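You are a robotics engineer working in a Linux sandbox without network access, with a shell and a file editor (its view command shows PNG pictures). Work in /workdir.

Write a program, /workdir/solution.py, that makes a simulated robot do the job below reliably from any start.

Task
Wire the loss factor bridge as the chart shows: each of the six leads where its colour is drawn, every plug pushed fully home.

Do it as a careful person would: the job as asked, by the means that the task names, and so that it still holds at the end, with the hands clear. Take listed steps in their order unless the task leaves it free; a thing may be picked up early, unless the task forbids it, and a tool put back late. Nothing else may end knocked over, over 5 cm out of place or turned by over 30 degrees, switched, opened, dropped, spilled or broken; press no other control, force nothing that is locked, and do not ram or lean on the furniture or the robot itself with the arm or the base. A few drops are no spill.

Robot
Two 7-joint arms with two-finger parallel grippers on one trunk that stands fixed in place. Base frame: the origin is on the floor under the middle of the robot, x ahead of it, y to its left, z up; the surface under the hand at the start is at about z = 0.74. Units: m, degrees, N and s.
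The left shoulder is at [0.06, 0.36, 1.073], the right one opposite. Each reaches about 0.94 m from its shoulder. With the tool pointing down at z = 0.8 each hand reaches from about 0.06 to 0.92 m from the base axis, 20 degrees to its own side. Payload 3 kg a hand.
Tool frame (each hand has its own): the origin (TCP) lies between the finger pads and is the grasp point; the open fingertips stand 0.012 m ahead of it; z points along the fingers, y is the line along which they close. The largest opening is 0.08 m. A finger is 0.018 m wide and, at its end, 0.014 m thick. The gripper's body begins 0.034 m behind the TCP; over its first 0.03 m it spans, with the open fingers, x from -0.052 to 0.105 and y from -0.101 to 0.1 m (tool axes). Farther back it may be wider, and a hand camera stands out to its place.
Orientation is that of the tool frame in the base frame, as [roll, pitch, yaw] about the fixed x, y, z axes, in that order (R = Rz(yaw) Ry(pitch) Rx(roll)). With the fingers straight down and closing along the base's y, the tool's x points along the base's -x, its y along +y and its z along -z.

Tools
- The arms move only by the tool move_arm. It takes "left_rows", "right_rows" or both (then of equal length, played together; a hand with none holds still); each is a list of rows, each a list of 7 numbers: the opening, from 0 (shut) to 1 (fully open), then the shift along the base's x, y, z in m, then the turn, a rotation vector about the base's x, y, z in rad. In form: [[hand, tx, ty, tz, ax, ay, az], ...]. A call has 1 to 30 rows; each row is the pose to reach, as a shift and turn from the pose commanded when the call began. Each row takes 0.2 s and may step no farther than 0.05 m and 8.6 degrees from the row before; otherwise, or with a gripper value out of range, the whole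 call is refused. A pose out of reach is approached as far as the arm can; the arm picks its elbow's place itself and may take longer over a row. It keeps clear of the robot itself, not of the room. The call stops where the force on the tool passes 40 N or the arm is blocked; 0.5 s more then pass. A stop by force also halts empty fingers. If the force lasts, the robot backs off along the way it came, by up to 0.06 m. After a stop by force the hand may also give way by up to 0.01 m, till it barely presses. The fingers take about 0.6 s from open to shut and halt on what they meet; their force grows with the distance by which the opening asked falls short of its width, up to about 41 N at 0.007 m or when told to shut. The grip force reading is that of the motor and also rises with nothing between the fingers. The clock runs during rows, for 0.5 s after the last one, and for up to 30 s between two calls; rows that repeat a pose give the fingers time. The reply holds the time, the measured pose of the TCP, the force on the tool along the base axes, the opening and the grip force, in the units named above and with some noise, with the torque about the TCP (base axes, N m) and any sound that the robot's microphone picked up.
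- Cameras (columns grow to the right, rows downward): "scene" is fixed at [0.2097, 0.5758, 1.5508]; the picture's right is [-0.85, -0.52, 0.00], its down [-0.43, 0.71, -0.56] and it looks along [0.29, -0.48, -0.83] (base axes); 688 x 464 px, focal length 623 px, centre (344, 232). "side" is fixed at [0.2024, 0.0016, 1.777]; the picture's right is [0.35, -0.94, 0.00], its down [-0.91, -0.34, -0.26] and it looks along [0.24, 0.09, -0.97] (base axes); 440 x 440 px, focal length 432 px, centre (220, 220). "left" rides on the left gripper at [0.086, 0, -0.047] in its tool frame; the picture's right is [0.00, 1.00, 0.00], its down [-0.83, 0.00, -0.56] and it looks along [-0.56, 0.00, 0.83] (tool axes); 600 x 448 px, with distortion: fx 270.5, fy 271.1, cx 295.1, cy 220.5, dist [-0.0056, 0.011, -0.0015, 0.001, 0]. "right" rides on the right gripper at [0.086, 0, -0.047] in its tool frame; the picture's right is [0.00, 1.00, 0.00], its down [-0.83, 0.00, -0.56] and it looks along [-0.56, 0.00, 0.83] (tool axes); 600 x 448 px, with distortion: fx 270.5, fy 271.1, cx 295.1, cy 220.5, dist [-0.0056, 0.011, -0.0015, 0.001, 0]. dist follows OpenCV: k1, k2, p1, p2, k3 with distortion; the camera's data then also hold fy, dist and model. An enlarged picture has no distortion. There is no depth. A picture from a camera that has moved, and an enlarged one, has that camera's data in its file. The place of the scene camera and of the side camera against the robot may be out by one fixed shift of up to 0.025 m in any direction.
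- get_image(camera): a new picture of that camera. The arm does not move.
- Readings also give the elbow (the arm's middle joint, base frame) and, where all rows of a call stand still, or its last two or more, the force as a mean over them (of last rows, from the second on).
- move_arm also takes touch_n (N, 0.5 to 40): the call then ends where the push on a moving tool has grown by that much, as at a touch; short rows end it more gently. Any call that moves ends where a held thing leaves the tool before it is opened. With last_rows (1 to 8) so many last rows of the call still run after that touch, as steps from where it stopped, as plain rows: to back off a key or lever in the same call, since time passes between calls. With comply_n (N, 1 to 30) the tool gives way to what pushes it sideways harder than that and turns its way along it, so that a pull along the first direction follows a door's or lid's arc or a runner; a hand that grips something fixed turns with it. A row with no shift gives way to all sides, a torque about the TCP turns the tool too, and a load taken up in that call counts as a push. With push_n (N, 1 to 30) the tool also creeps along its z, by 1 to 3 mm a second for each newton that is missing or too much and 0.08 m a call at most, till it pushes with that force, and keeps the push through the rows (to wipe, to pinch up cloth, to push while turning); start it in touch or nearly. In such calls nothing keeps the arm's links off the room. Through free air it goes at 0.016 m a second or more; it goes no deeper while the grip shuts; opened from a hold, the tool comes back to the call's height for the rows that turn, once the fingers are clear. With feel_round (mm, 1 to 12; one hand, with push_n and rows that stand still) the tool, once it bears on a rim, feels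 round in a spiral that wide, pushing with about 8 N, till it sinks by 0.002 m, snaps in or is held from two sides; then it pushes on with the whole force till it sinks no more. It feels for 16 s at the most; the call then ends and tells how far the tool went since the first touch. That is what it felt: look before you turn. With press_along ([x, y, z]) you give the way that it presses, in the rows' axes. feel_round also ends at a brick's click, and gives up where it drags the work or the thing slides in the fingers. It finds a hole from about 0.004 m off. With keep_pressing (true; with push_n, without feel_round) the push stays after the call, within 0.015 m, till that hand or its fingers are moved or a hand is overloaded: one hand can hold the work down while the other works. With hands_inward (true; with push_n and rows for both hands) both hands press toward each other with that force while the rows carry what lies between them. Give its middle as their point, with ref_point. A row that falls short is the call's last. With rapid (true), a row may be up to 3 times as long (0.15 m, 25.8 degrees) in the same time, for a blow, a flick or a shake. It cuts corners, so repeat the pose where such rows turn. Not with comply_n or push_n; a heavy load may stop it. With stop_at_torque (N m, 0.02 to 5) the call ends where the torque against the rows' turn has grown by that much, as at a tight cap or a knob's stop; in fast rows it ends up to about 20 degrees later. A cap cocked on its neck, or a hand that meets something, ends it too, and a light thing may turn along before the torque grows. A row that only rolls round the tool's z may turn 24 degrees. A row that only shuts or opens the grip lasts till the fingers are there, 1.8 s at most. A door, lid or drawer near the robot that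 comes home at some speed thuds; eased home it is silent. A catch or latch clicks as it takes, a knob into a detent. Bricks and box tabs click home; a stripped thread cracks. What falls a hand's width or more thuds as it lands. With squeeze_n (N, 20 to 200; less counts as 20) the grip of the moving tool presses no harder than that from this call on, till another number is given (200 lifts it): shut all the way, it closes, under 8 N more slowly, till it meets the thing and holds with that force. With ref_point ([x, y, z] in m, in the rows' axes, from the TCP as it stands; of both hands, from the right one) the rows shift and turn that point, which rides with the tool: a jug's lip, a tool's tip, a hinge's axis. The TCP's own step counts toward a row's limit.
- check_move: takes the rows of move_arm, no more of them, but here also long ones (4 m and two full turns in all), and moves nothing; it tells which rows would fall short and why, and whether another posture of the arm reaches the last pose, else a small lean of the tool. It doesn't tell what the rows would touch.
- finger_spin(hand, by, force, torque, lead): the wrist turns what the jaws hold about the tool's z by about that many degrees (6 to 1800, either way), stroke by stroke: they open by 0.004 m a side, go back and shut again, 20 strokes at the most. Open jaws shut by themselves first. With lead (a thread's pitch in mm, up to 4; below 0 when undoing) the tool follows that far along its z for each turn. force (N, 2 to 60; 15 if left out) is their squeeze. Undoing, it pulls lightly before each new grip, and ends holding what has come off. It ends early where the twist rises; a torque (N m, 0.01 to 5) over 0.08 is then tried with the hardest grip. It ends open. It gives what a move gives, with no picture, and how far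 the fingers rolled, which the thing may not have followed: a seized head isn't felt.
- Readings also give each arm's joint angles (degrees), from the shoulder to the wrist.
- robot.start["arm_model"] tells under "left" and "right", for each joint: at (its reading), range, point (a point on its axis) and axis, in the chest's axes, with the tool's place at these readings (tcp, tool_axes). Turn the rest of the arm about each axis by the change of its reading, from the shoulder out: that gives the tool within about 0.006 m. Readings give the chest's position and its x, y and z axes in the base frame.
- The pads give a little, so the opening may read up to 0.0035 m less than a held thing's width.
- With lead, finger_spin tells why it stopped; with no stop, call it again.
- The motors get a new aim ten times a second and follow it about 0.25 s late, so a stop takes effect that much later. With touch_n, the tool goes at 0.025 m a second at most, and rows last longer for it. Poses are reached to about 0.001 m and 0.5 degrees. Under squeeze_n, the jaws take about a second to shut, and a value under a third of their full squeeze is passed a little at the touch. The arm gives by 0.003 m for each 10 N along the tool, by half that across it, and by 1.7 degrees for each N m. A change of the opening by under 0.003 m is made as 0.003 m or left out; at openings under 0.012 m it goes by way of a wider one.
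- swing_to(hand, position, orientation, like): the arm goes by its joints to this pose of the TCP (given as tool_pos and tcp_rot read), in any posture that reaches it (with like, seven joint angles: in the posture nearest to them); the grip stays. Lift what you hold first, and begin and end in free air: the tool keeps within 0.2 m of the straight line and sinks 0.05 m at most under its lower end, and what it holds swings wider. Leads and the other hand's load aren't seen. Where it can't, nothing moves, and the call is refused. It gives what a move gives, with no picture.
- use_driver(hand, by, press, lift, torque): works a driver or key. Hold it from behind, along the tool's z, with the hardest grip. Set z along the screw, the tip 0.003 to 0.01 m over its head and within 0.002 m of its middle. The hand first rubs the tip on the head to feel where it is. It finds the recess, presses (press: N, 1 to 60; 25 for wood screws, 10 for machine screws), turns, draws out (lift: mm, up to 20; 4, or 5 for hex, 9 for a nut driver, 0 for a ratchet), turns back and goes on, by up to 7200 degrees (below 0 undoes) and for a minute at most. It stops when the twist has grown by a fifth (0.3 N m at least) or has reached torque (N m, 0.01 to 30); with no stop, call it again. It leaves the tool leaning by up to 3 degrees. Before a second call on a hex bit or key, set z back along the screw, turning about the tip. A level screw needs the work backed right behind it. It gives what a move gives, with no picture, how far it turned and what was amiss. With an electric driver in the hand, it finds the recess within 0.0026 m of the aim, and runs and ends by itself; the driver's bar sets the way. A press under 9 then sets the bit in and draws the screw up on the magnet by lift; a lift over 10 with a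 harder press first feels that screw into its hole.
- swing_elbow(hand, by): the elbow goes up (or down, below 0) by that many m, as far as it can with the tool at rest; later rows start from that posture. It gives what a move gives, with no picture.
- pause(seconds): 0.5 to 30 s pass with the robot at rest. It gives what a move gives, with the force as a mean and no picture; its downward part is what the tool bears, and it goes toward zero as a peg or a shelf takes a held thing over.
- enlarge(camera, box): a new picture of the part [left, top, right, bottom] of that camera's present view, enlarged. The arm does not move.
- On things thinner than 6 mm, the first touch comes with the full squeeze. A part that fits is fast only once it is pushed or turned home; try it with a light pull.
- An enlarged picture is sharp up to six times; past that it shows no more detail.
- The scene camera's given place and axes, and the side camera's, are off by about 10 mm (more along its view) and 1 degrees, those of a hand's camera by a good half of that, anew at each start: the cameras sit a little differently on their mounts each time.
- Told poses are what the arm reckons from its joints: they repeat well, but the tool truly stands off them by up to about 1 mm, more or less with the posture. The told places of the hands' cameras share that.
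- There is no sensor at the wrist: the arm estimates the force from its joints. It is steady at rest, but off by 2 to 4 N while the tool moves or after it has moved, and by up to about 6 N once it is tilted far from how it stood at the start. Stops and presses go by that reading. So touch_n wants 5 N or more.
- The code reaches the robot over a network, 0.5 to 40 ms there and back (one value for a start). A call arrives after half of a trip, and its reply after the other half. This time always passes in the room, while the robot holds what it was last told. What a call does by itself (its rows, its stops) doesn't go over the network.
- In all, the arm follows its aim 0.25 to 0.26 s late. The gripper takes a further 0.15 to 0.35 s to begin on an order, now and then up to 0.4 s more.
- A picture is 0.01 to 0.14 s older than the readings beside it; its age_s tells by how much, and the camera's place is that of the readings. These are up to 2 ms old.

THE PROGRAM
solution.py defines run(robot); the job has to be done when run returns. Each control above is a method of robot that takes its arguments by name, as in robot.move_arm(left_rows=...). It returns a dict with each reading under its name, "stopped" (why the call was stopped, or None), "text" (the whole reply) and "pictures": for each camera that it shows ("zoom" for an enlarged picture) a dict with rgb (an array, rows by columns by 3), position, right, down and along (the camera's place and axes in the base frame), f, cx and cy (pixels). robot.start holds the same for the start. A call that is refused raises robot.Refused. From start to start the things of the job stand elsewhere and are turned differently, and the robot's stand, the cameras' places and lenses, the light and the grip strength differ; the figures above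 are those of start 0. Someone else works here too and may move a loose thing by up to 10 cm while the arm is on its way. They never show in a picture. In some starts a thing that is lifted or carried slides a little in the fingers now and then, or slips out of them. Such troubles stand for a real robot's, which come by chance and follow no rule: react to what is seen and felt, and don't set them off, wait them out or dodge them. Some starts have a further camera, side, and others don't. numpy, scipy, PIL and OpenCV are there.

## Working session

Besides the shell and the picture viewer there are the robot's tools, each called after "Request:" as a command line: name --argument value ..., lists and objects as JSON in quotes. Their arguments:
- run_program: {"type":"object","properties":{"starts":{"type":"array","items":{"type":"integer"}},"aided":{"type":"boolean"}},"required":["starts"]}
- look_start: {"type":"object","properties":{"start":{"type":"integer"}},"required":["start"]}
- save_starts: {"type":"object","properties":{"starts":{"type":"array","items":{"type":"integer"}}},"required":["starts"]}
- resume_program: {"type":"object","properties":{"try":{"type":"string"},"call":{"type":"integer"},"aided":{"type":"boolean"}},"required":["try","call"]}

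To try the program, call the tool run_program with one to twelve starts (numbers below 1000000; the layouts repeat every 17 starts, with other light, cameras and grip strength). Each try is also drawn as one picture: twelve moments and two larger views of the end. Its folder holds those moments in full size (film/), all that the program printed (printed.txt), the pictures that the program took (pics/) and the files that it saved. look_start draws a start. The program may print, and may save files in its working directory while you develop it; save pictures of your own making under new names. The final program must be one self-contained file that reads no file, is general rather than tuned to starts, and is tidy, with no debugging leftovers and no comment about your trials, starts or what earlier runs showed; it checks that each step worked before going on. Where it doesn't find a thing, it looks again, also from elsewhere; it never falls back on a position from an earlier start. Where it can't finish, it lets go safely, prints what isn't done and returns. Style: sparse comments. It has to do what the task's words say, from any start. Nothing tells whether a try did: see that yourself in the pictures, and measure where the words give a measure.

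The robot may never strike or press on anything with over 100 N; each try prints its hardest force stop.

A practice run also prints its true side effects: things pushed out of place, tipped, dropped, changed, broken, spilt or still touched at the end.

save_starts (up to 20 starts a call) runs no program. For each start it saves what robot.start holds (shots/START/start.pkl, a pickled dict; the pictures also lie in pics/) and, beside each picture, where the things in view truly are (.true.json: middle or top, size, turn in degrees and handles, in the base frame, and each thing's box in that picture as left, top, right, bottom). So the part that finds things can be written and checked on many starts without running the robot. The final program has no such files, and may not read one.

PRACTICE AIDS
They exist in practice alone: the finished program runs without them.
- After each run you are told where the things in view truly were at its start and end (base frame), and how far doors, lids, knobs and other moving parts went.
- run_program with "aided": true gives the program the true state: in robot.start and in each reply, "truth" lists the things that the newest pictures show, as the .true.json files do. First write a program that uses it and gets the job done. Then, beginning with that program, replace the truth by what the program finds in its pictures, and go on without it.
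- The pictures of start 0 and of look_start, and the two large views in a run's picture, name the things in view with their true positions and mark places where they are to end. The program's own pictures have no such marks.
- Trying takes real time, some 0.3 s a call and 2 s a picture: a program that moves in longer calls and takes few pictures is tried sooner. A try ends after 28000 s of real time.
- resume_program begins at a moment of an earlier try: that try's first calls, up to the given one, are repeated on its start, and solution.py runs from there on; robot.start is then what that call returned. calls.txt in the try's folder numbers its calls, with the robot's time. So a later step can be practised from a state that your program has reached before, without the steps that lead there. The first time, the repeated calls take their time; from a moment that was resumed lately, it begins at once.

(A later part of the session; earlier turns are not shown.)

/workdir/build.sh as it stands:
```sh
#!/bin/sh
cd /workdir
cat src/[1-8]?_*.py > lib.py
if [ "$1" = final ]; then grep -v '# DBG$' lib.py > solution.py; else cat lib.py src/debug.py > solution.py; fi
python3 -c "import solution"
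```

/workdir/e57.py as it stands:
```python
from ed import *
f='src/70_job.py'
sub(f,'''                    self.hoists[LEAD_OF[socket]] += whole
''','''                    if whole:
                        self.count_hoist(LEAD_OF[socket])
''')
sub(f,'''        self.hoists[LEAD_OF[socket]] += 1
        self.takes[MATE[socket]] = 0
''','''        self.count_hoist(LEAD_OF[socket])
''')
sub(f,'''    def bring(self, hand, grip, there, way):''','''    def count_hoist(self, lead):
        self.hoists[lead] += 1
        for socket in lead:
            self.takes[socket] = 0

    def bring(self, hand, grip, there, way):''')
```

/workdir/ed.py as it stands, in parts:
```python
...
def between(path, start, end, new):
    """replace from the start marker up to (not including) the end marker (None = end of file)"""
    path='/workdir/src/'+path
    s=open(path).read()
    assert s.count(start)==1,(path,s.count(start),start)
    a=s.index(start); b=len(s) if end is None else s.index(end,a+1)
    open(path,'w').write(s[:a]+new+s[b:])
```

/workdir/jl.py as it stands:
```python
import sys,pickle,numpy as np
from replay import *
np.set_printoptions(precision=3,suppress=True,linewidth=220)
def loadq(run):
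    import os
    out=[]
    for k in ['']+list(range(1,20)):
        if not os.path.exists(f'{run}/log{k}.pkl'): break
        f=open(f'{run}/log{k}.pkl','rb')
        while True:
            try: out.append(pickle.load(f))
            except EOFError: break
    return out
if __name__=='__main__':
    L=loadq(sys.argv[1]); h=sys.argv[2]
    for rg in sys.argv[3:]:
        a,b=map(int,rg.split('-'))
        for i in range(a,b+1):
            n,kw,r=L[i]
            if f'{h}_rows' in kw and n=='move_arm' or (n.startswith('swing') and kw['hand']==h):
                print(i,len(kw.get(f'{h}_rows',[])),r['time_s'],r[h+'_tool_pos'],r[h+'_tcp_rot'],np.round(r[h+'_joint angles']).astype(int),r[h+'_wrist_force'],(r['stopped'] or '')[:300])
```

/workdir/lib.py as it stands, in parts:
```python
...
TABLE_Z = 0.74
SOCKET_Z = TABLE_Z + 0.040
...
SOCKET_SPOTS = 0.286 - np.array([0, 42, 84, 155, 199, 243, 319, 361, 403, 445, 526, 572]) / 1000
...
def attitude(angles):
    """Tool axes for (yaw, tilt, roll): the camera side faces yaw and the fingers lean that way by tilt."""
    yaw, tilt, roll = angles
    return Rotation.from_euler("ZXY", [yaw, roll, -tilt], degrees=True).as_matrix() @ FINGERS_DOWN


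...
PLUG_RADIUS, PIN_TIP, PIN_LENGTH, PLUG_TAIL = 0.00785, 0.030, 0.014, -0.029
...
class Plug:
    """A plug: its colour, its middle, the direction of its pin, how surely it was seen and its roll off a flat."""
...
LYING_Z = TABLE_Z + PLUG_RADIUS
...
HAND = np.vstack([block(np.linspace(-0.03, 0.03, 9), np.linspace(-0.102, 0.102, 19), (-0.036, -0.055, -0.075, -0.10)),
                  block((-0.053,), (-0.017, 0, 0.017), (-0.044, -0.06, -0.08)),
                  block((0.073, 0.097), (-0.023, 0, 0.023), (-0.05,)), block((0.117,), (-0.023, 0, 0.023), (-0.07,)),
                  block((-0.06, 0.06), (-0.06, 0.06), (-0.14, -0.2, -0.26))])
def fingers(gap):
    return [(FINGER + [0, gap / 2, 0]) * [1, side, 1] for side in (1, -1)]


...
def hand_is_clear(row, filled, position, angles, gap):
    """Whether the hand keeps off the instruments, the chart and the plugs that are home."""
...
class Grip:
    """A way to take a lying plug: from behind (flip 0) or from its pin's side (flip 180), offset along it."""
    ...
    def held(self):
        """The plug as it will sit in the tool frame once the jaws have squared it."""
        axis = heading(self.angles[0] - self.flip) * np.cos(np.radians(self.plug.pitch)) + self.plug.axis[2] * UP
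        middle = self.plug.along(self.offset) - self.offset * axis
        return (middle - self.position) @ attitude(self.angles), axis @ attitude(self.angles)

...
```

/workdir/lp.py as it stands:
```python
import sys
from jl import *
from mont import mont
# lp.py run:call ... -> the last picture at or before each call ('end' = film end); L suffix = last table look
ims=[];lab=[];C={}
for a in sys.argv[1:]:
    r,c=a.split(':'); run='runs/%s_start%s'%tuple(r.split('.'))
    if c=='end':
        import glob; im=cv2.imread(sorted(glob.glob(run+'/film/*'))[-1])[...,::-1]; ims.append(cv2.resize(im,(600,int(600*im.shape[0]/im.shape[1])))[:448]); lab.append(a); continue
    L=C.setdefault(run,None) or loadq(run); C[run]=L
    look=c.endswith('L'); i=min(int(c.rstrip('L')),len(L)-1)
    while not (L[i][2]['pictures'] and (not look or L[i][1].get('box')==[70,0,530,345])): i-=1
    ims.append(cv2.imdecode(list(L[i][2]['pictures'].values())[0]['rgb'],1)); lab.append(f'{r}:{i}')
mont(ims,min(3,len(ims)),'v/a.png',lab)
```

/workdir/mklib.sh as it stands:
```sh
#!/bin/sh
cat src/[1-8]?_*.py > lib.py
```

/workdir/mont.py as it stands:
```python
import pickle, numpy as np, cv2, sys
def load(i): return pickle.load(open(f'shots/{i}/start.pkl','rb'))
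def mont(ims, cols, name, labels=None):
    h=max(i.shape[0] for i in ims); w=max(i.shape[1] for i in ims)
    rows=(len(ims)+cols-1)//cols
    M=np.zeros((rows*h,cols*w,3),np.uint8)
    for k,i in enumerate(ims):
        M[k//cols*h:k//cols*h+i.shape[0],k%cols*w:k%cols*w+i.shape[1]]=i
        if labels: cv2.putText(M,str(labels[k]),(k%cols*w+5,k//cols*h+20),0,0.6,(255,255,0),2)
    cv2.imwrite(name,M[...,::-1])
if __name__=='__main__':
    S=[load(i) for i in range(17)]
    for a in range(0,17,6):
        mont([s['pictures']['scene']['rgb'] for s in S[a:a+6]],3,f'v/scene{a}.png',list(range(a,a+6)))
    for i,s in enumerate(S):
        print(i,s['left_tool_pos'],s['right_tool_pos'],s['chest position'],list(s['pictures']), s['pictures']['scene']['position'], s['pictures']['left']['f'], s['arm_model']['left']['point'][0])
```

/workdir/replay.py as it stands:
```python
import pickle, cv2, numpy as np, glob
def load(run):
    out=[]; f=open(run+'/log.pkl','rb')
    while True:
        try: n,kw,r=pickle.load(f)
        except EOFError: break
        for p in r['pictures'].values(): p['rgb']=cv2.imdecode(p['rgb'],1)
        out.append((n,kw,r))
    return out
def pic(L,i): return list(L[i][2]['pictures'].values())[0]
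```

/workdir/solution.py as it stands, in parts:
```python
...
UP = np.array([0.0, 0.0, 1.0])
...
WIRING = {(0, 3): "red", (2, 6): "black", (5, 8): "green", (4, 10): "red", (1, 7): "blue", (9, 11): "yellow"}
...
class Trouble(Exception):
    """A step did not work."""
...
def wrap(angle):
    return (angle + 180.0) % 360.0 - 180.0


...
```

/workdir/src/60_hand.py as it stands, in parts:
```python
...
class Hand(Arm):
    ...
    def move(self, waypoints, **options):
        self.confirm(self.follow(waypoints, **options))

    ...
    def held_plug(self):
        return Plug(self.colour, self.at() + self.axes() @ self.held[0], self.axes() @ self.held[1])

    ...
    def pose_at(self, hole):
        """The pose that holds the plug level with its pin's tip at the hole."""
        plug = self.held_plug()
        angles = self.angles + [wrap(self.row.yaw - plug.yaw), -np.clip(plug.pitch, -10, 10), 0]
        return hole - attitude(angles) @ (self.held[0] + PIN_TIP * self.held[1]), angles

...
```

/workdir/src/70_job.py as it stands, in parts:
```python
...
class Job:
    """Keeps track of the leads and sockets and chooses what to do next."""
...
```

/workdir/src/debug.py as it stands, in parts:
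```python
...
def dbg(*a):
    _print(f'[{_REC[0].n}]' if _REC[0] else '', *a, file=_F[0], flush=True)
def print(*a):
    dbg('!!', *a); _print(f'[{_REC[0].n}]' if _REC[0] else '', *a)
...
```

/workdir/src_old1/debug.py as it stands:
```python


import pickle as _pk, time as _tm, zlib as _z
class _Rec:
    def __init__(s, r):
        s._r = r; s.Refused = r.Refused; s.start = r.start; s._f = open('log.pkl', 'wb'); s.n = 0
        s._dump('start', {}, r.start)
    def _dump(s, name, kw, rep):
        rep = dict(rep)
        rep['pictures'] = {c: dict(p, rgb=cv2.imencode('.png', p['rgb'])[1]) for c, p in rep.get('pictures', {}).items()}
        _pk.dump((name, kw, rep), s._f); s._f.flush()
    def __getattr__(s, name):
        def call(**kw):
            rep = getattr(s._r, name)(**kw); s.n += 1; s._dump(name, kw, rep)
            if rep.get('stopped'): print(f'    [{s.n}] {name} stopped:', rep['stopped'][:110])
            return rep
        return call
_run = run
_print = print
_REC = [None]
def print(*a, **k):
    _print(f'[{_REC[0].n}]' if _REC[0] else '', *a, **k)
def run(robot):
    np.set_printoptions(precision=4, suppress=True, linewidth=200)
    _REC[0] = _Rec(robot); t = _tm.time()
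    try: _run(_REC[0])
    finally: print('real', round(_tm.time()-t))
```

```bash
cd /workdir && cat > t46.py <<'EOF'
import re,glob,collections,sys
D=collections.defaultdict(list)
for f in sorted(glob.glob('runs/01[789]_*/dbg.txt')+glob.glob('runs/02*/dbg.txt')):
    s=None;first=False
    for l in open(f):
        if g:=re.search(r'PLUG \w+ .*-> (\d+)',l): s=int(g[1]);first=True
        if first and (g:=re.search(r'held: along (\S+) across (\S+) up (\S+) yaw (\S+) pitch (\S+)',l)):
            D[s].append(round(float(g[5])));first=False
for s in sorted(D): print(s,sorted(D[s]))
EOF
python3 t46.py; python3 lp.py 020.13:711 020.13:726L 020.13:746 020.13:757L 020.5:660 020.5:680
```

```text
0 [-1, -1, 0, 0, 0, 0, 0, 0, 0, 0, 0, 0, 0, 0, 0, 0, 0, 0, 0, 0, 0, 0, 0, 1, 1, 2, 3, 3]
1 [-11, -4, -4, -2, -2, -2, -1, -1, -1, -1, 0, 0, 0, 0, 0, 0, 0, 0, 0, 0, 0, 2, 4, 4, 6, 10, 11, 12, 12, 12, 12]
2 [-3, -1, 0, 0, 0, 0, 0, 0, 0, 0, 0, 0, 0, 0, 0, 0, 0, 0, 0, 0, 0, 0, 0, 0, 0, 1, 2, 2, 4]
3 [-1, -1, -1, 0, 0, 0, 0, 0, 0, 0, 0, 0, 0, 0, 0, 0, 0, 0, 0, 0, 0, 0, 0, 0, 0, 0, 3, 9]
4 [0, 0, 0, 0, 0, 0, 0, 0, 0, 0, 0, 0, 0, 0, 0, 0, 0, 0, 0, 0, 0, 1, 1, 2, 4, 4, 5]
5 [-1, -1, -1, -1, 0, 0, 0, 0, 0, 0, 0, 0, 0, 0, 0, 0, 0, 0, 0, 0, 0, 0, 0, 1, 2, 2, 3, 4]
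6 [-2, -1, -1, -1, -1, 0, 0, 0, 0, 0, 0, 0, 0, 0, 0, 0, 0, 0, 0, 0, 0, 0, 1, 2, 4, 6, 7, 7, 8]
7 [-1, 0, 0, 0, 0, 0, 0, 0, 0, 0, 0, 0, 0, 0, 0, 0, 0, 0, 0, 0, 0, 1, 1, 1, 1, 4, 4, 9]
8 [-1, -1, -1, 0, 0, 0, 0, 0, 0, 0, 0, 0, 0, 0, 0, 0, 0, 0, 0, 0, 0, 0, 0, 0, 1, 1, 1, 3, 3]
9 [-5, -5, -4, -4, -3, -3, -3, -3, -2, -2, -2, -2, -2, -2, -2, -1, -1, 0, 0, 0, 1, 1, 1, 2, 4, 5, 6]
10 [-2, -1, -1, 0, 0, 0, 0, 0, 0, 0, 0, 0, 0, 0, 0, 0, 0, 0, 0, 0, 0, 0, 0, 0, 1, 1, 3, 3]
11 [-8, -5, 0, 0, 0, 0, 0, 0, 0, 0, 1, 1, 1, 1, 1, 1, 1, 1, 2, 2, 3, 3, 7, 8, 10, 10, 11]
```

View /workdir/v/a.png

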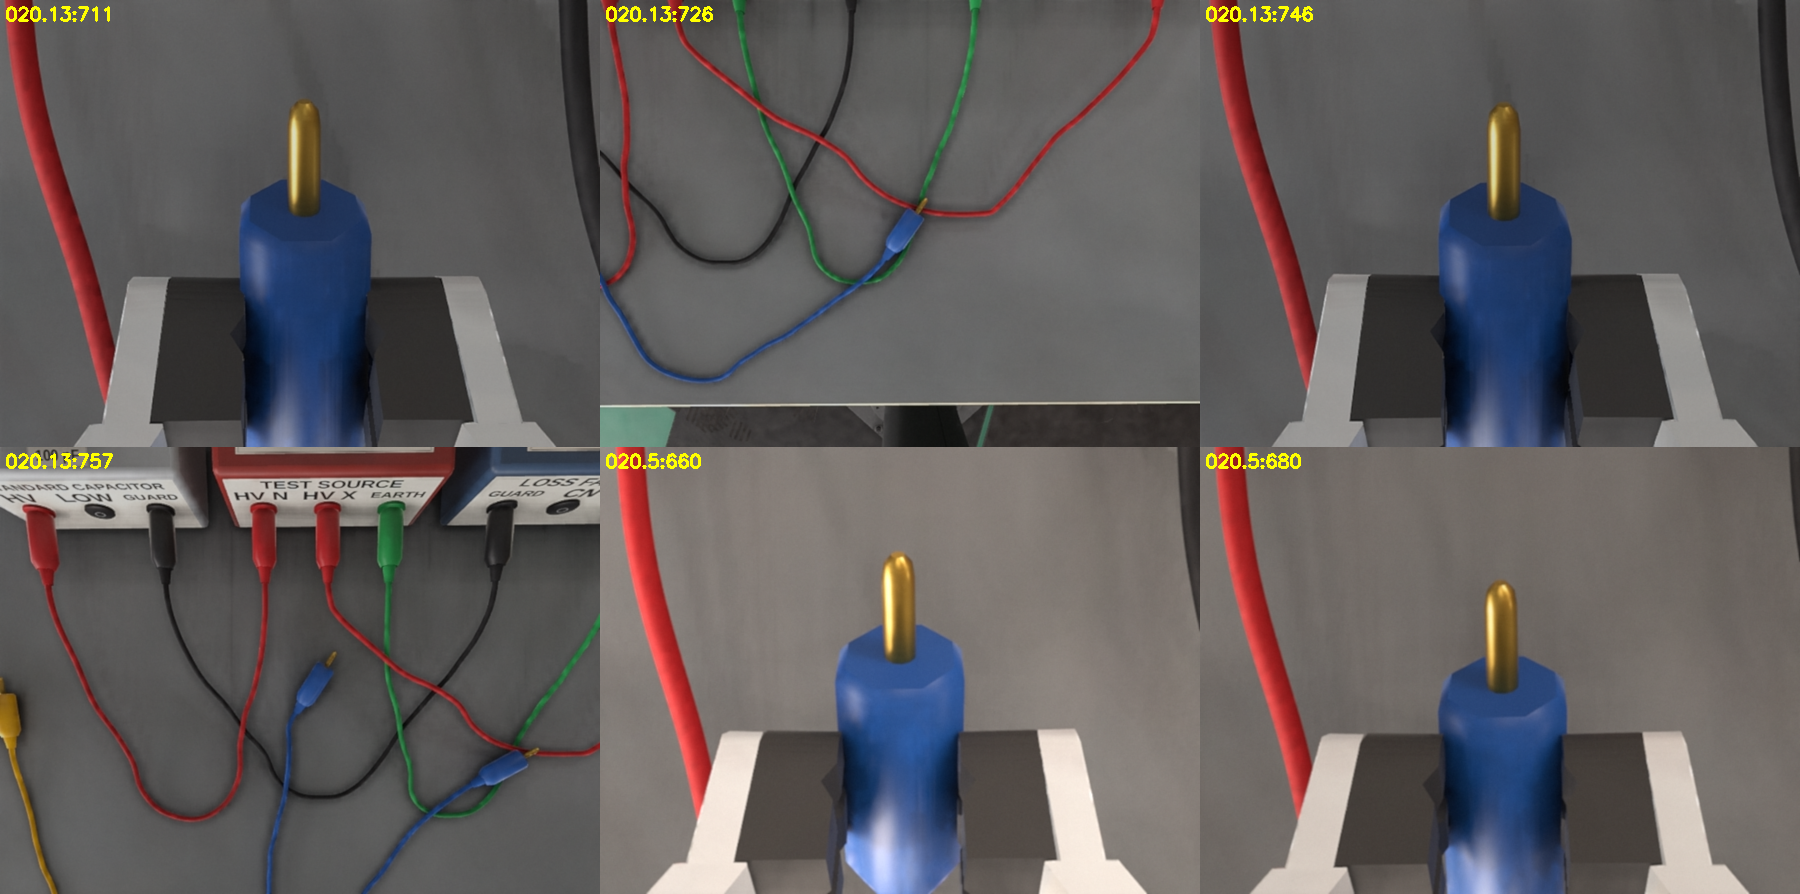

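```bash
cd /workdir && grep -n "held:" runs/020_start13/dbg.txt | tail -4 | cut -c1-140; python3 lp.py 020.13:732 020.13:736 020.13:746 020.13:843 020.13:847 020.13:858; awk -F'[][]' '$2>=842 && $2<=858' runs/020_start13/dbg.txt | cut -c1-150
```

```text
237:[812]    held: along -0.5 across 0.3 up 0.2 yaw 0.3 pitch 12.0 agree 1.00 1.00 roll 0
255:[859]    held: along -0.3 across 0.2 up -0.5 yaw -0.1 pitch 9.2 agree 1.00 1.00 roll 0
284:[982]    held: along 0.3 across -0.4 up -1.0 yaw 0.2 pitch -0.0 agree 1.00 1.00 roll 0
304:[1034]    held: along -1.1 across 0.3 up -1.0 yaw 1.0 pitch -1.3 agree 1.00 1.00 roll 2
[842] PLUG blue [-0.191 -0.068] -60 -> 7 left
[843]    fit [0.437 0.047 0.751] yaw -61.1 pitch 4.6 agree 0.94 1.00 score 1.62
[843]    grip ('RearGrip', 0, 35, 0, -0.006, 0.0045, False, 0.56) 0.62
[846]    gap 0.0148 34.4 [ 0.    -0.001  0.   ] [-0.1 -0.7 -1.2]
[858]    hole 2 [ 0.1  0.  -0.3]
```

View /workdir/v/a.png

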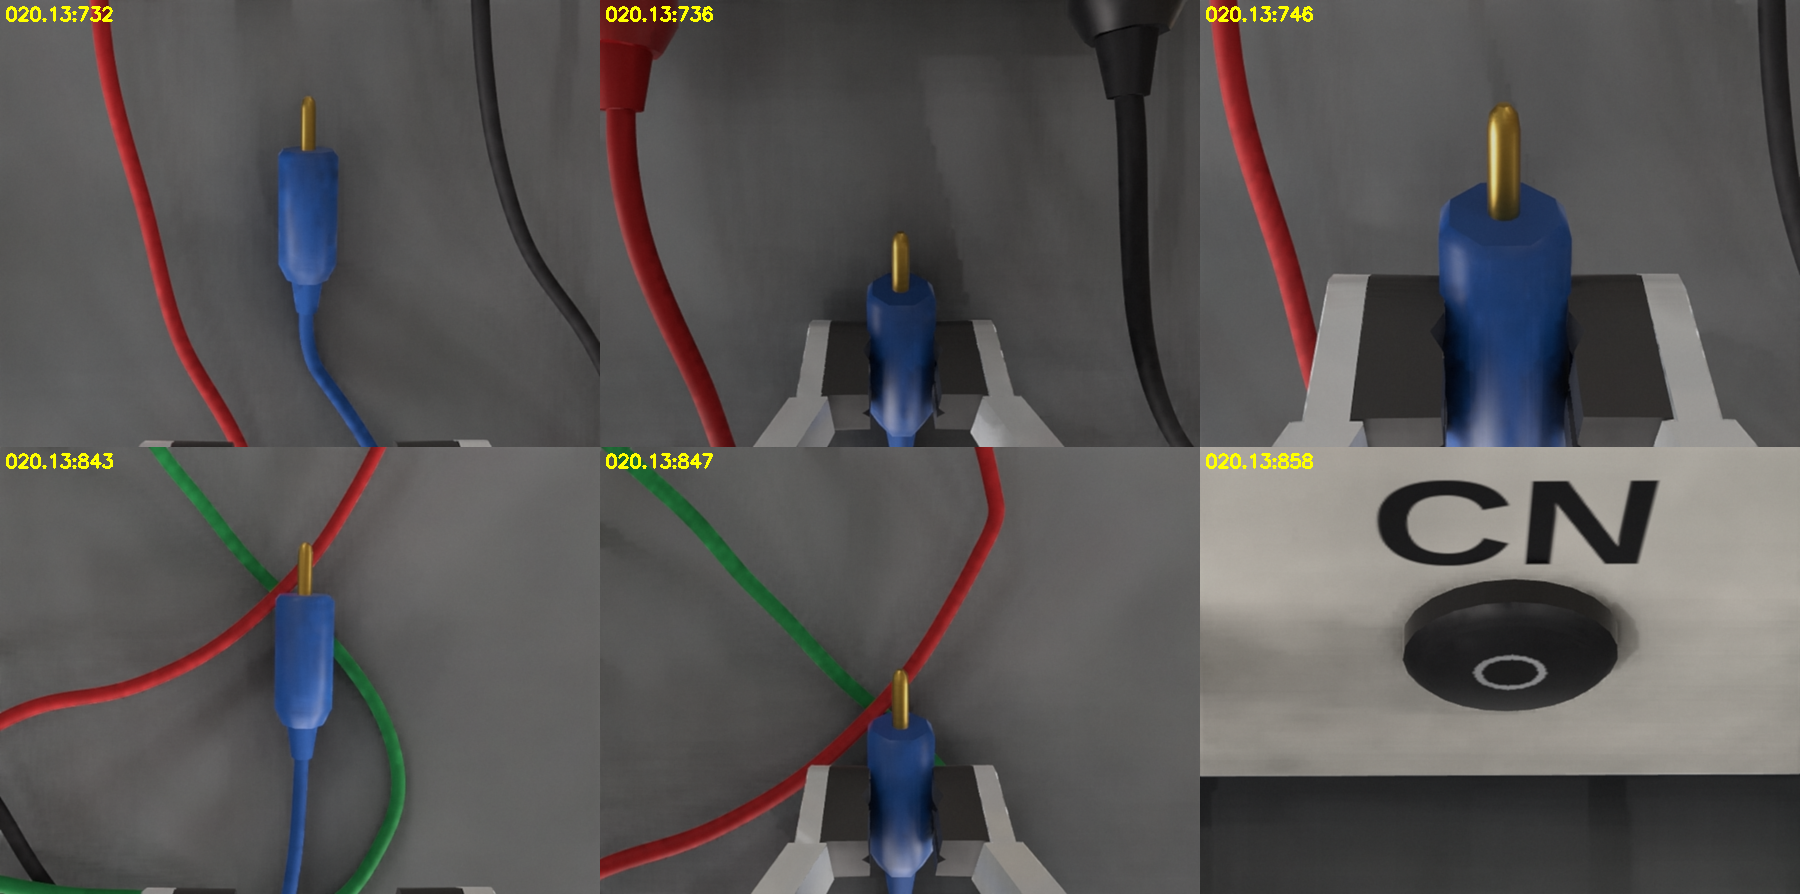

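```bash
cd /workdir && cat > t47.py <<'EOF'
from lib import *
class R:
    def local(s,p): p=np.asarray(p); return p[...,0],p[...,1]
row=R()
for pitch in (0,6,9,12,15,18,-6,-10,-13):
  out=[]
  for corr in (0,3,5,7,8,9,10,12):
    if corr>abs(pitch): continue
    lying=Plug('blue',[0,0,LYING_Z+0.002*(pitch>5)],[np.cos(np.radians(3*(pitch>5))),0,np.sin(np.radians(3*(pitch>5)))])
    g=Grip(lying,0,35,0,-0.006,0.0022); h=g.held()
    axis=np.array([np.cos(np.radians(pitch)),0,np.sin(np.radians(pitch))])@attitude(g.angles)
    ang=np.array([0,35-corr*np.sign(pitch),0.])
    hole=np.array([0,SOCKET_SPOTS[1],SOCKET_Z])
    pos=hole-attitude(ang)@(h[0]+PIN_TIP*axis)+[PIN_LENGTH-0.001,0,0]
    pts=pos+np.vstack([HAND,*fingers(0.016)])@attitude(ang).T
    a,l=row.local(pts); H=pts[:,2]-TABLE_Z
    top=np.select([a>0.11,a>0.03,a>-0.001],[1.0,0.133,0.084],-1.0)
    bad=np.where(H<top)[0]
    out.append((corr,hand_is_clear(row,[0,2,3],pos,ang,0.016),[(round(a[i]*1000),round(H[i]*1000)) for i in bad[:1]]))
  print(pitch,out)
EOF
python3 t47.py
```

```text
0 [(0, True, [])]
6 [(0, True, []), (3, True, []), (5, True, [])]
9 [(0, True, []), (3, True, []), (5, True, []), (7, True, []), (8, True, []), (9, True, [])]
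12 [(0, True, []), (3, True, []), (5, True, []), (7, True, []), (8, True, []), (9, True, []), (10, True, []), (12, False, [(48, 132)])]
15 [(0, True, []), (3, True, []), (5, True, []), (7, True, []), (8, True, []), (9, False, [(44, 133)]), (10, False, [(45, 132)]), (12, False, [(48, 131)])]
18 [(0, True, []), (3, True, []), (5, False, [(37, 133)]), (7, False, [(41, 132)]), (8, False, [(42, 131)]), (9, False, [(44, 131)]), (10, False, [(45, 130)]), (12, False, [(49, 129)])]
-6 [(0, True, []), (3, True, []), (5, True, [])]
-10 [(0, True, []), (3, True, []), (5, True, []), (7, True, []), (8, True, []), (9, True, []), (10, True, [])]
-13 [(0, True, []), (3, True, []), (5, True, []), (7, True, []), (8, True, []), (9, True, []), (10, True, []), (12, True, [])]
```

```bash
cd /workdir && sed -i "s#f='src/70_job.py'#f='70_job.py'#" e57.py && cat >> e57.py <<'EOF'
f='60_hand.py'
between(f,'    def pose_at(self, hole):','    def push_home','''    def pose_at(self, hole, filled):
        """The pose that holds the plug as level as there is room for, with its pin's tip at the hole."""
        plug = self.held_plug()
        for most in (10, 9, 8):
            angles = self.angles + [wrap(self.row.yaw - plug.yaw), -np.clip(plug.pitch, -most, most), 0]
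            position = hole - attitude(angles) @ (self.held[0] + PIN_TIP * self.held[1])
            home = position + (PIN_LENGTH - 0.001) * self.row.inward
            if abs(plug.pitch) < most + 4.5 and hand_is_clear(self.row, filled, home, angles, 0.016):
                return position, angles
        raise Trouble(f"the {self.colour} plug has slid too far in the fingers")

''')
between(f,'            face, angles = self.pose_at(hole + lift * UP)','            self.move([(face - 0.03','''            face, angles = self.pose_at(hole + lift * UP, filled)
''')
EOF
set -e; python3 e57.py; cp src/debug.py debug_plain.txt; cat >> src/debug.py <<'EOF'

_step = Job.step
def _forced(self):
    if not hasattr(self, 'forced'):
        rng = np.random.default_rng(int(abs(self.hands[0].robot.start['left_tool_pos'][0]) * 1e4))
        self.forced = [list(WIRING)[i] for i in rng.permutation(6)[:2]]
        dbg('!! FORCED', self.forced)
    for lead in list(self.forced):
        loose = [k for k in lead if k not in self.filled]
        if len(loose) == 1:
            self.forced.remove(lead); self.takes[loose[0]] = 4
    _step(self)
Job.step = _forced
EOF
./build.sh; ./mklib.sh; grep -c "_forced\|count_hoist" solution.py; sed -n '/def insert/,/def pull_out/p' src/60_hand.py
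```

```text
5
    def insert(self, socket, filled):
        """Finds the hole, aims the pin at it and pushes the plug home."""
        inward = self.row.inward
        for lift in (0.0, 0.0, 0.002, -0.002):
            hole = self.find_hole(socket)
            self.measure_held()
            face, angles = self.pose_at(hole + lift * UP, filled)
            self.move([(face - 0.03 * inward, angles), (face - 0.006 * inward, angles)], step=0.012)
            self.move([(face - 0.003 * inward, angles)])
            self.rest_force = self.force()
            dbg("   pre", ((self.at() - face) * 1000).round(1), self.rest_force, self.read("elbow"))  # DBG
            self.go(face + 0.007 * inward, angles, step=0.002, touch_n=7)
            dbg("   stage1", ((self.at() - face) * 1000).round(1), self.force())  # DBG
            snapped, depth = self.push_home(face)
            if snapped or depth > PIN_LENGTH - 0.001:
                self.release(back=depth - PIN_LENGTH)
                return
            self.go(self.position - (max(depth, 0) + 0.015) * inward, step=0.004)
        raise Trouble(f"the {self.colour} plug did not go into socket {socket + 1}")

    def pull_out(self, plug):
```

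Request:
run_program --starts '[13,3,12,14]'

```text
start 13: the program ran to its end; ended at 1803 s after 1274 calls; force stops 0; side effects: none; picture: runs/021_start13/film.png
truly, at the start (base frame, m): yellow test lead middle [0.316, 0.458, 0.743]; yellow test plug middle [0.457, 0.453, 0.748], turned -107.0 degrees; yellow test plug middle [0.445, 0.392, 0.748], turned -106.0 degrees; red test lead middle [0.427, 0.398, 0.743]; red test plug middle [0.564, 0.352, 0.748], turned -121.0 degrees; red test plug middle [0.528, 0.297, 0.748], turned -120.0 degrees; black test lead middle [0.427, 0.229, 0.743]; black test plug middle [0.57, 0.237, 0.748], turned -100.0 degrees; black test plug middle [0.558, 0.172, 0.748], turned -100.0 degrees; green test lead middle [0.386, 0.0, 0.743]; green test plug middle [0.512, 0.067, 0.748], turned -75.0 degrees; green test plug middle [0.529, 0.004, 0.748], turned -75.0 degrees; red test lead middle [0.439, -0.105, 0.744]; red test plug middle [0.57, -0.046, 0.748], turned -79.0 degrees; red test plug middle [0.582, -0.111, 0.748], turned -79.0 degrees; blue test lead middle [0.342, -0.145, 0.743]
truly, at the end (base frame, m): yellow test lead middle [0.475, -0.108, 0.759]; yellow test plug middle [0.611, -0.043, 0.78], turned -90.0 degrees; yellow test plug middle [0.611, -0.17, 0.78], turned -90.0 degrees; red test lead middle [0.477, 0.321, 0.756]; red test plug middle [0.611, 0.402, 0.78], turned -90.0 degrees; red test plug middle [0.611, 0.247, 0.78], turned -90.0 degrees; black test lead middle [0.512, 0.203, 0.758]; black test plug middle [0.611, 0.083, 0.78], turned -91.0 degrees; black test plug middle [0.611, 0.318, 0.78], turned -90.0 degrees; green test lead middle [0.479, 0.084, 0.754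]; green test plug middle [0.611, 0.159, 0.78], turned -90.0 degrees; green test plug middle [0.611, -0.001, 0.78], turned -90.0 degrees; red test lead middle [0.504, 0.039, 0.76]; red test plug middle [0.611, 0.203, 0.78], turned -89.0 degrees; red test plug middle [0.611, -0.124, 0.78], turned -90.0 degrees; blue test lead middle [0.502, 0.2, 0.759]
[340] the left arm did not get through: out of reach
[929] the left arm did not get through: out of reach
[1274] All six leads are wired.

start 3: the program ran to its end; ended at 1644 s after 1166 calls; force stops 0; side effects: none; picture: runs/021_start3/film.png
truly, at the start (base frame, m): yellow test lead middle [0.435, 0.385, 0.743]; yellow test plug middle [0.575, 0.415, 0.748], turned -91.0 degrees; yellow test plug middle [0.573, 0.349, 0.748], turned -91.0 degrees; red test lead middle [0.358, 0.298, 0.743]; red test plug middle [0.497, 0.262, 0.748], turned -118.0 degrees; red test plug middle [0.466, 0.204, 0.748], turned -118.0 degrees; black test lead middle [0.429, 0.118, 0.744]; black test plug middle [0.569, 0.155, 0.748], turned -87.0 degrees; black test plug middle [0.569, 0.093, 0.748], turned -89.0 degrees; green test lead middle [0.402, 0.049, 0.744]; green test plug middle [0.541, 0.033, 0.748], turned -107.0 degrees; green test plug middle [0.527, -0.025, 0.748], turned -107.0 degrees; red test lead middle [0.439, -0.092, 0.743]; red test plug middle [0.581, -0.111, 0.748], turned -111.0 degrees; red test plug middle [0.558, -0.173, 0.748], turned -111.0 degrees; blue test lead middle [0.35, -0.281, 0.743]
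truly, at the end (base frame, m): yellow test lead middle [0.475, -0.16, 0.759]; yellow test plug middle [0.611, -0.093, 0.78], turned -90.0 degrees; yellow test plug middle [0.611, -0.22, 0.78], turned -90.0 degrees; red test lead middle [0.477, 0.273, 0.756]; red test plug middle [0.611, 0.352, 0.78], turned -90.0 degrees; red test plug middle [0.611, 0.197, 0.78], turned -90.0 degrees; black test lead middle [0.503, 0.116, 0.766]; black test plug middle [0.611, 0.268, 0.78], turned -89.0 degrees; black test plug middle [0.611, 0.033, 0.78], turned -90.0 degrees; green test lead middle [0.496, 0.04, 0.778]; green test plug middle [0.611, -0.051, 0.78], turned -91.0 degrees; green test plug middle [0.611, 0.109, 0.78], turned -90.0 degrees; red test lead middle [0.517, -0.013, 0.767]; red test plug middle [0.611, -0.174, 0.78], turned -90.0 degrees; red test plug middle [0.611, 0.153, 0.78], turned -90.0 degrees; blue test lead middle [0.527, 0.148, 0.767]
[487] the red plug has slid too far in the fingers
[1166] All six leads are wired.

start 12: the program ran to its end; ended at 1394 s after 992 calls; force stops 0; side effects: none; picture: runs/021_start12/film.png
truly, at the start (base frame, m): yellow test lead middle [0.503, 0.28, 0.743]; yellow test plug middle [0.611, 0.374, 0.748], turned -62.0 degrees; yellow test plug middle [0.642, 0.315, 0.748], turned -62.0 degrees; red test lead middle [0.394, 0.121, 0.743]; red test plug middle [0.533, 0.159, 0.748], turned -88.0 degrees; red test plug middle [0.535, 0.093, 0.748], turned -88.0 degrees; black test lead middle [0.262, -0.036, 0.743]; black test plug middle [0.413, -0.023, 0.748], turned -98.0 degrees; black test plug middle [0.385, -0.089, 0.748], turned -93.0 degrees; green test lead middle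 [0.338, -0.085, 0.743]; green test plug middle [0.482, -0.079, 0.748], turned -100.0 degrees; green test plug middle [0.469, -0.143, 0.748], turned -102.0 degrees; red test lead middle [0.356, -0.205, 0.743]; red test plug middle [0.498, -0.186, 0.748], turned -96.0 degrees; red test plug middle [0.492, -0.252, 0.748], turned -96.0 degrees; blue test lead middle [0.402, -0.502, 0.743]
truly, at the end (base frame, m): yellow test lead middle [0.437, -0.259, 0.757]; yellow test plug middle [0.561, -0.32, 0.78], turned -90.0 degrees; yellow test plug middle [0.561, -0.193, 0.78], turned -91.0 degrees; red test lead middle [0.443, 0.178, 0.757]; red test plug middle [0.561, 0.097, 0.78], turned -90.0 degrees; red test plug middle [0.561, 0.252, 0.78], turned -90.0 degrees; black test lead middle [0.436, 0.053, 0.76]; black test plug middle [0.561, -0.067, 0.78], turned 90.0 degrees; black test plug middle [0.561, 0.168, 0.78], turned 90.0 degrees; green test lead middle [0.43, -0.063, 0.754]; green test plug middle [0.561, 0.009, 0.78], turned -90.0 degrees; green test plug middle [0.561, -0.151, 0.78], turned -90.0 degrees; red test lead middle [0.454, -0.109, 0.761]; red test plug middle [0.561, 0.053, 0.78], turned -90.0 degrees; red test plug middle [0.561, -0.274, 0.78], turned -90.0 degrees; blue test lead middle [0.45, 0.048, 0.765]
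[992] All six leads are wired.

start 14: the program ran to its end; ended at 1526 s after 1094 calls; force stops 0; side effects: none; picture: runs/021_start14/film.png
truly, at the start (base frame, m): yellow test lead middle [0.4, 0.41, 0.743]; yellow test plug middle [0.535, 0.362, 0.748], turned -123.0 degrees; yellow test plug middle [0.499, 0.307, 0.748], turned -123.0 degrees; red test lead middle [0.419, 0.267, 0.743]; red test plug middle [0.558, 0.23, 0.748], turned -118.0 degrees; red test plug middle [0.527, 0.172, 0.748], turned -118.0 degrees; black test lead middle [0.49, 0.012, 0.743]; black test plug middle [0.613, 0.085, 0.748], turned -73.0 degrees; black test plug middle [0.633, 0.022, 0.748], turned -73.0 degrees; green test lead middle [0.48, -0.076, 0.743]; green test plug middle [0.614, -0.026, 0.748], turned -83.0 degrees; green test plug middle [0.622, -0.091, 0.748], turned -83.0 degrees; red test lead middle [0.465, -0.219, 0.743]; red test plug middle [0.606, -0.174, 0.748], turned -83.0 degrees; red test plug middle [0.601, -0.24, 0.748], turned -84.0 degrees; blue test lead middle [0.37, -0.31, 0.743]
truly, at the end (base frame, m): yellow test lead middle [0.525, -0.2, 0.76]; yellow test plug middle [0.661, -0.143, 0.78], turned -90.0 degrees; yellow test plug middle [0.661, -0.27, 0.78], turned -90.0 degrees; red test lead middle [0.527, 0.223, 0.757]; red test plug middle [0.661, 0.302, 0.78], turned -90.0 degrees; red test plug middle [0.661, 0.147, 0.78], turned -90.0 degrees; black test lead middle [0.535, 0.098, 0.758]; black test plug middle [0.661, 0.218, 0.78], turned -90.0 degrees; black test plug middle [0.661, -0.017, 0.78], turned -90.0 degrees; green test lead middle [0.528, -0.02, 0.755]; green test plug middle [0.661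, 0.059, 0.78], turned -90.0 degrees; green test plug middle [0.661, -0.101, 0.78], turned -90.0 degrees; red test lead middle [0.554, -0.057, 0.765]; red test plug middle [0.661, -0.224, 0.78], turned 90.0 degrees; red test plug middle [0.661, 0.103, 0.78], turned 90.0 degrees; blue test lead middle [0.551, 0.098, 0.765]
[1094] All six leads are wired.
```

```bash
cd /workdir && python3 sm.py 021
```

```text
021_start12 [59! FORCED [(2, 6), (0, 3)]] s 68:P0l [102! UNPLUG 0] 108:<LIFT> sx2 158:P0l(65°) 211:P3l(-90°) 255:P2l [288! UNPLUG 2] 294:<LIFT> 334:P2r 379:P5r 422:P6r 464:S4r(-8,-15,-5°>-13,-4) 485:P4r 525:P10r 566:P8r 618:S1r(-8,-36,40°>-12,-4) 652:P7r 707:P1l [752! cannot shift 11] 763:S9l(4,41,30°>-10,40) <180/35/21 c5> [800! cannot shift 11] 810:S9l(-9,42,45°>-10,-15) 815:<LIFT> 859:P11r 908:P9r(90°) N=12 [992! All six leads are wired.] real 1790 sim 1394.0
021_start13 [57! FORCED [(1, 7), (2, 6)]] 61:S9l(-17,34,-15°>-14,42) 85:S11l(-18,28,-15°>-10,34) 113:S7r(-17,-35,-25°>-10,-39) 138:S1r(-14,-29,-30°>-12,-32) 166:P0l 207:S3l(-10,18,-20°>-14,0) 251:P2l [283! UNPLUG 2] 289:<LIFT> sx2 330:P2l(80°) [340! the left arm did not get through: out of reach] 347:<lost posture left> 357:P2l 409:P3l(-70°) 450:P5l 493:P6l(-80°) 536:P8l 575:P4l 641:P10r 686:S7r(-12,-37,-50°>-10,-4) 691:<LIFT> 730:P1l <gap15.6> [817! UNPLUG 1] 823:<LIFT> 872:P7l 919:P1l [929! the left arm did not get through: out of reach] 936:<lost posture left> 947:P1l <gap15.6> 998:S11l(-14,36,0°>-12,10) 1033:S9l(-15,42,55°>-10,34) 1063:S11l(-11,10,-35°>-13,-6) 1098:S9l(-13,31,55°>-26,-2) 1134:P11r <gap15.6> 1194:P9l(90°) N=12 [1274! All six leads are wired.] real 2395 sim 1802.9
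021_start14 [58! FORCED [(4, 10), (1, 7)]] 64:S9l(-14,35,-35°>-14,42) 91:S11l(-18,29,-35°>-13,34) 115:P0l 156:P3l 195:P2l 237:P5l 277:T6l(-4,0,-20°>-14,0) <0/22/0 c4> <gap2.4> 301:T6l(-15,1,-45°>-16,8) <gap2.7> 336:P8r 385:P6l 433:P4r [466! UNPLUG 4] 472:<LIFT> 508:P4l <gap15.6> 565:P10r 618:S1l(-18,-31,-10°>-16,6) 656:P7r(-65°) [691! UNPLUG 7] 697:<LIFT> 738:P1l 791:P7r(-105°) 844:S11l(-13,34,0°>-14,8) 879:S9l(-15,41,55°>-18,21) 912:S11r(-14,8,-25°>-16,-20) 960:P9l(65°) 1011:P11r N=12 [1094! All six leads are wired.] real 1820 sim 1525.7
021_start3 [60! FORCED [(4, 10), (1, 7)]] 64:S9l(-5,35,0°>-12,42) 87:S11l(-5,28,0°>-10,36) 110:P0l 164:P3r 217:P2l 261:S5l(-8,-4,-40°>-26,-3) 303:P6l 342:P5l 394:P10r [425! UNPLUG 10] 431:<LIFT> 471:P4l [487! the red plug has slid too far in the fingers] 515:P10r(-75°) 586:P4l(90°) 643:P8r(-80°) 705:S1l(-14,-30,10°>-25,2) 742:P7r [775! UNPLUG 7] 781:<LIFT> 816:P1l 865:P7l(-85°) 917:S11l(-10,36,5°>-24,3) 957:S9l(-15,36,45°>-19,8) 993:P11r 1051:T9r(-20,2,75°>-18,-16) <gap2.8> 1078:P9r(75°) N=12 [1166! All six leads are wired.] real 1987 sim 1643.9
```

```bash
cd /workdir && cp debug_plain.txt src/debug.py && rm -f src/debug_plain.py.txt && grep -n "stopped" runs/019_start50/dbg.txt | cut -c1-170; awk -F'[][]' '$2>=750 && $2<=772' runs/019_start50/dbg.txt | cut -c1-170 | head -30; echo; awk -F'[][]' '$2>=328 && $2<=348' runs/021_start13/dbg.txt | cut -c1-170; cat jl.py
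```

```text
92:[302]     move_arm stopped: stopped in row 7 (left hand): the force on the tool changed by as much as was asked; the commanded pose now lies on the row's line
110:[344]     move_arm stopped: stopped in row 7 (left hand): the force on the tool changed by as much as was asked; the commanded pose now lies on the row's line
164:[520]     move_arm stopped: stopped in row 4 (right hand): the force on the tool changed by as much as was asked; the commanded pose now lies on the row's lin
174:[574]     move_arm stopped: stopped in row 6 (left hand): the force on the tool changed by as much as was asked; the commanded pose now lies on the row's line
231:[769]     move_arm stopped: stopped in row 1 (right hand): the force on the tool passed its limit at 40 N (the readings are from after the stop); the commande
[754]    seated 11 [0.6 0.2 0.3] agree 1.00
[754] plan 0.00 [] {}
[760] plan 0.00 [] {}
[763] PLUG yellow [-0.235 -0.002] 25 -> 9 right
[764]    fit [0.392 0.014 0.749] yaw 25.8 pitch -1.3 agree 0.91 0.92 score 1.59
[764]    grip ('RearGrip', 0, 35, 0, -0.006, 0.0045, False, 0.39) 0.45
[767]    gap 0.0148 38.8 [-0.002  0.001  0.004] [-3.9 -0.8 10.3]
[769]     move_arm stopped: stopped in row 1 (right hand): the force on the tool passed its limit at 40 N (the readings are from after the stop); the commande
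[769] !! the yellow plug slipped out of the right hand

[330] PLUG black [-0.266  0.225] 80 -> 2 left
[331]    fit [0.359 0.341 0.748] yaw 79.4 pitch 0.8 agree 0.78 0.98 score 1.38
[331]    grip ('RearGrip', 0, 35, 0, -0.006, 0.0045, False, 0.43) 0.53
[334]    gap 0.0148 35.3 [-0.     0.001  0.   ] [ 0.4 -2.1  2.2]
[340] !! the left arm did not get through: out of reach
[347] plan 0.02 [2, 3, 5, 6, 8, 4, 10] {}
[347]    lost posture left
import sys,pickle,numpy as np
from replay import *
np.set_printoptions(precision=3,suppress=True,linewidth=220)
def loadq(run):
    import os
    out=[]
    for k in ['']+list(range(1,20)):
        if not os.path.exists(f'{run}/log{k}.pkl'): break
        f=open(f'{run}/log{k}.pkl','rb')
        while True:
            try: out.append(pickle.load(f))
            except EOFError: break
    return out
if __name__=='__main__':
    L=loadq(sys.argv[1]); h=sys.argv[2]
    for rg in sys.argv[3:]:
        a,b=map(int,rg.split('-'))
        for i in range(a,b+1):
            n,kw,r=L[i]
            if f'{h}_rows' in kw and n=='move_arm' or (n.startswith('swing') and kw['hand']==h):
                print(i,len(kw.get(f'{h}_rows',[])),r['time_s'],r[h+'_tool_pos'],r[h+'_tcp_rot'],np.round(r[h+'_joint angles']).astype(int),r[h+'_wrist_force'],(r['stopped'] or '')[:300])
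```

```bash
cd /workdir && python3 jl.py runs/019_start50 right 760-771 | cut -c1-260; echo; python3 jl.py runs/021_start13 left 326-342 | cut -c1-200; python3 lp.py 019.50:760L 019.50:764 019.50:768
```

```text
761 4 1055.2 [0.3496, -0.0051, 0.8793] [-179.9, -19.6, 25.0] [-40  50  85 148 -93  52 -91] [-1.6, -1.1, 0.5] 
762 5 1056.8 [0.3514, -0.0047, 0.8195] [-179.9, -35.1, 24.7] [ -30   51   72  149 -126   54  -67] [-1.6, 0.4, -0.3] 
765 4 1058.4 [0.3867, 0.0116, 0.7833] [-179.9, -35.0, 25.7] [ -24   56   64  141 -130   53  -68] [-0.8, -0.3, -0.6] 
766 6 1060.2 [0.3867, 0.012, 0.7625] [-179.9, -35.2, 25.8] [ -22   59   61  140 -134   54  -67] [-0.9, -1.4, 5.4] 
767 3 1061.5 [0.3849, 0.0124, 0.7646] [-179.7, -35.2, 25.9] [ -22   58   62  140 -134   53  -67] [-3.9, -0.8, 10.3] 
769 1 1062.5 [0.3856, 0.0124, 0.766] [-179.6, -35.4, 25.9] [ -22   58   62  140 -134   53  -67] [-1.9, -0.6, -1.6] stopped in row 1 (right hand): the force on the tool passed its limit at 40 N (the readings are from after the stop); the commanded pose is now t
770 2 1063.8 [0.3855, 0.0124, 0.7662] [-179.7, -35.4, 25.9] [ -22   58   62  140 -134   53  -67] [-1.9, -0.5, -1.6] 
771 4 1068.9 [0.3859, 0.0125, 0.8808] [179.9, -10.0, 25.9] [ -34   51   81  138  -78   54 -106] [-1.0, 0.7, 0.0] 

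326 0 489.2 [0.4183, 0.3592, 0.9224] [-179.7, -21.1, 53.3] [-111   48  111  163  -80   63  -66] [1.2, 0.1, 1.6] 
327 4 490.9 [0.3655, 0.2956, 0.8798] [179.6, -20.0, 80.3] [-101   32  113  165  -66   56  -32] [-0.9, 0.2, 1.2] 
328 0 491.9 [0.3652, 0.2957, 0.8798] [179.7, -19.9, 80.1] [-98  36 109 164 -69  60 -30] [-2.3, -1.2, -0.8] 
329 5 493.8 [0.3526, 0.2953, 0.819] [180.0, -35.1, 80.1] [-81  -7 107 164 -51  36 -27] [-0.2, -0.8, 1.2] 
332 4 495.4 [0.3579, 0.3348, 0.7816] [-180.0, -35.1, 79.6] [-95 -25 116 165 -47  17 -31] [0.0, -1.1, 2.1] 
333 6 497.2 [0.3574, 0.336, 0.7595] [-179.5, -34.9, 78.9] [-100  -31  123  163  -45   12  -31] [0.3, -2.0, 2.1] 
334 3 498.9 [0.3574, 0.336, 0.7595] [-179.5, -34.9, 78.9] [-100  -31  123  163  -45   12  -31] [0.4, -2.1, 2.2] 
336 1 500.7 [0.3573, 0.3347, 0.7892] [179.9, -35.0, 79.7] [-93 -22 114 165 -49  19 -31] [1.0, -2.3, -0.1] 
337 2 503.1 [0.3609, 0.335, 0.8252] [179.9, -35.1, 79.7] [-97   0 113 164 -65  39 -25] [-1.9, -0.4, 1.8] 
338 4 506.2 [0.4236, 0.3448, 0.825] [180.0, -34.9, 52.7] [-104  -12  112  159  -92   19  -29] [-2.0, -0.6, 1.7] 
339 4 508.8 [0.4725, 0.3541, 0.825] [179.7, -34.9, 26.7] [-128  -17  131  146 -142    9   -6] [0.0, -1.9, 0.6] 
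340 4 510.2 [0.491, 0.3594, 0.8262] [-179.3, -35.1, 9.1] [-164  -13  164  143 -164   11   -6] [1.1, -0.9, -0.7] 
341 1 511.1 [0.4915, 0.36, 0.8308] [-179.3, -35.1, 9.2] [-163  -13  163  143 -163   10   -7] [0.7, -1.6, -2.8] 
342 2 511.9 [0.499, 0.3575, 0.8312] [-178.2, -34.8, 6.6] [-162  -14  163  141 -164    9   -8] [-0.2, -2.1, 0.6] 
```

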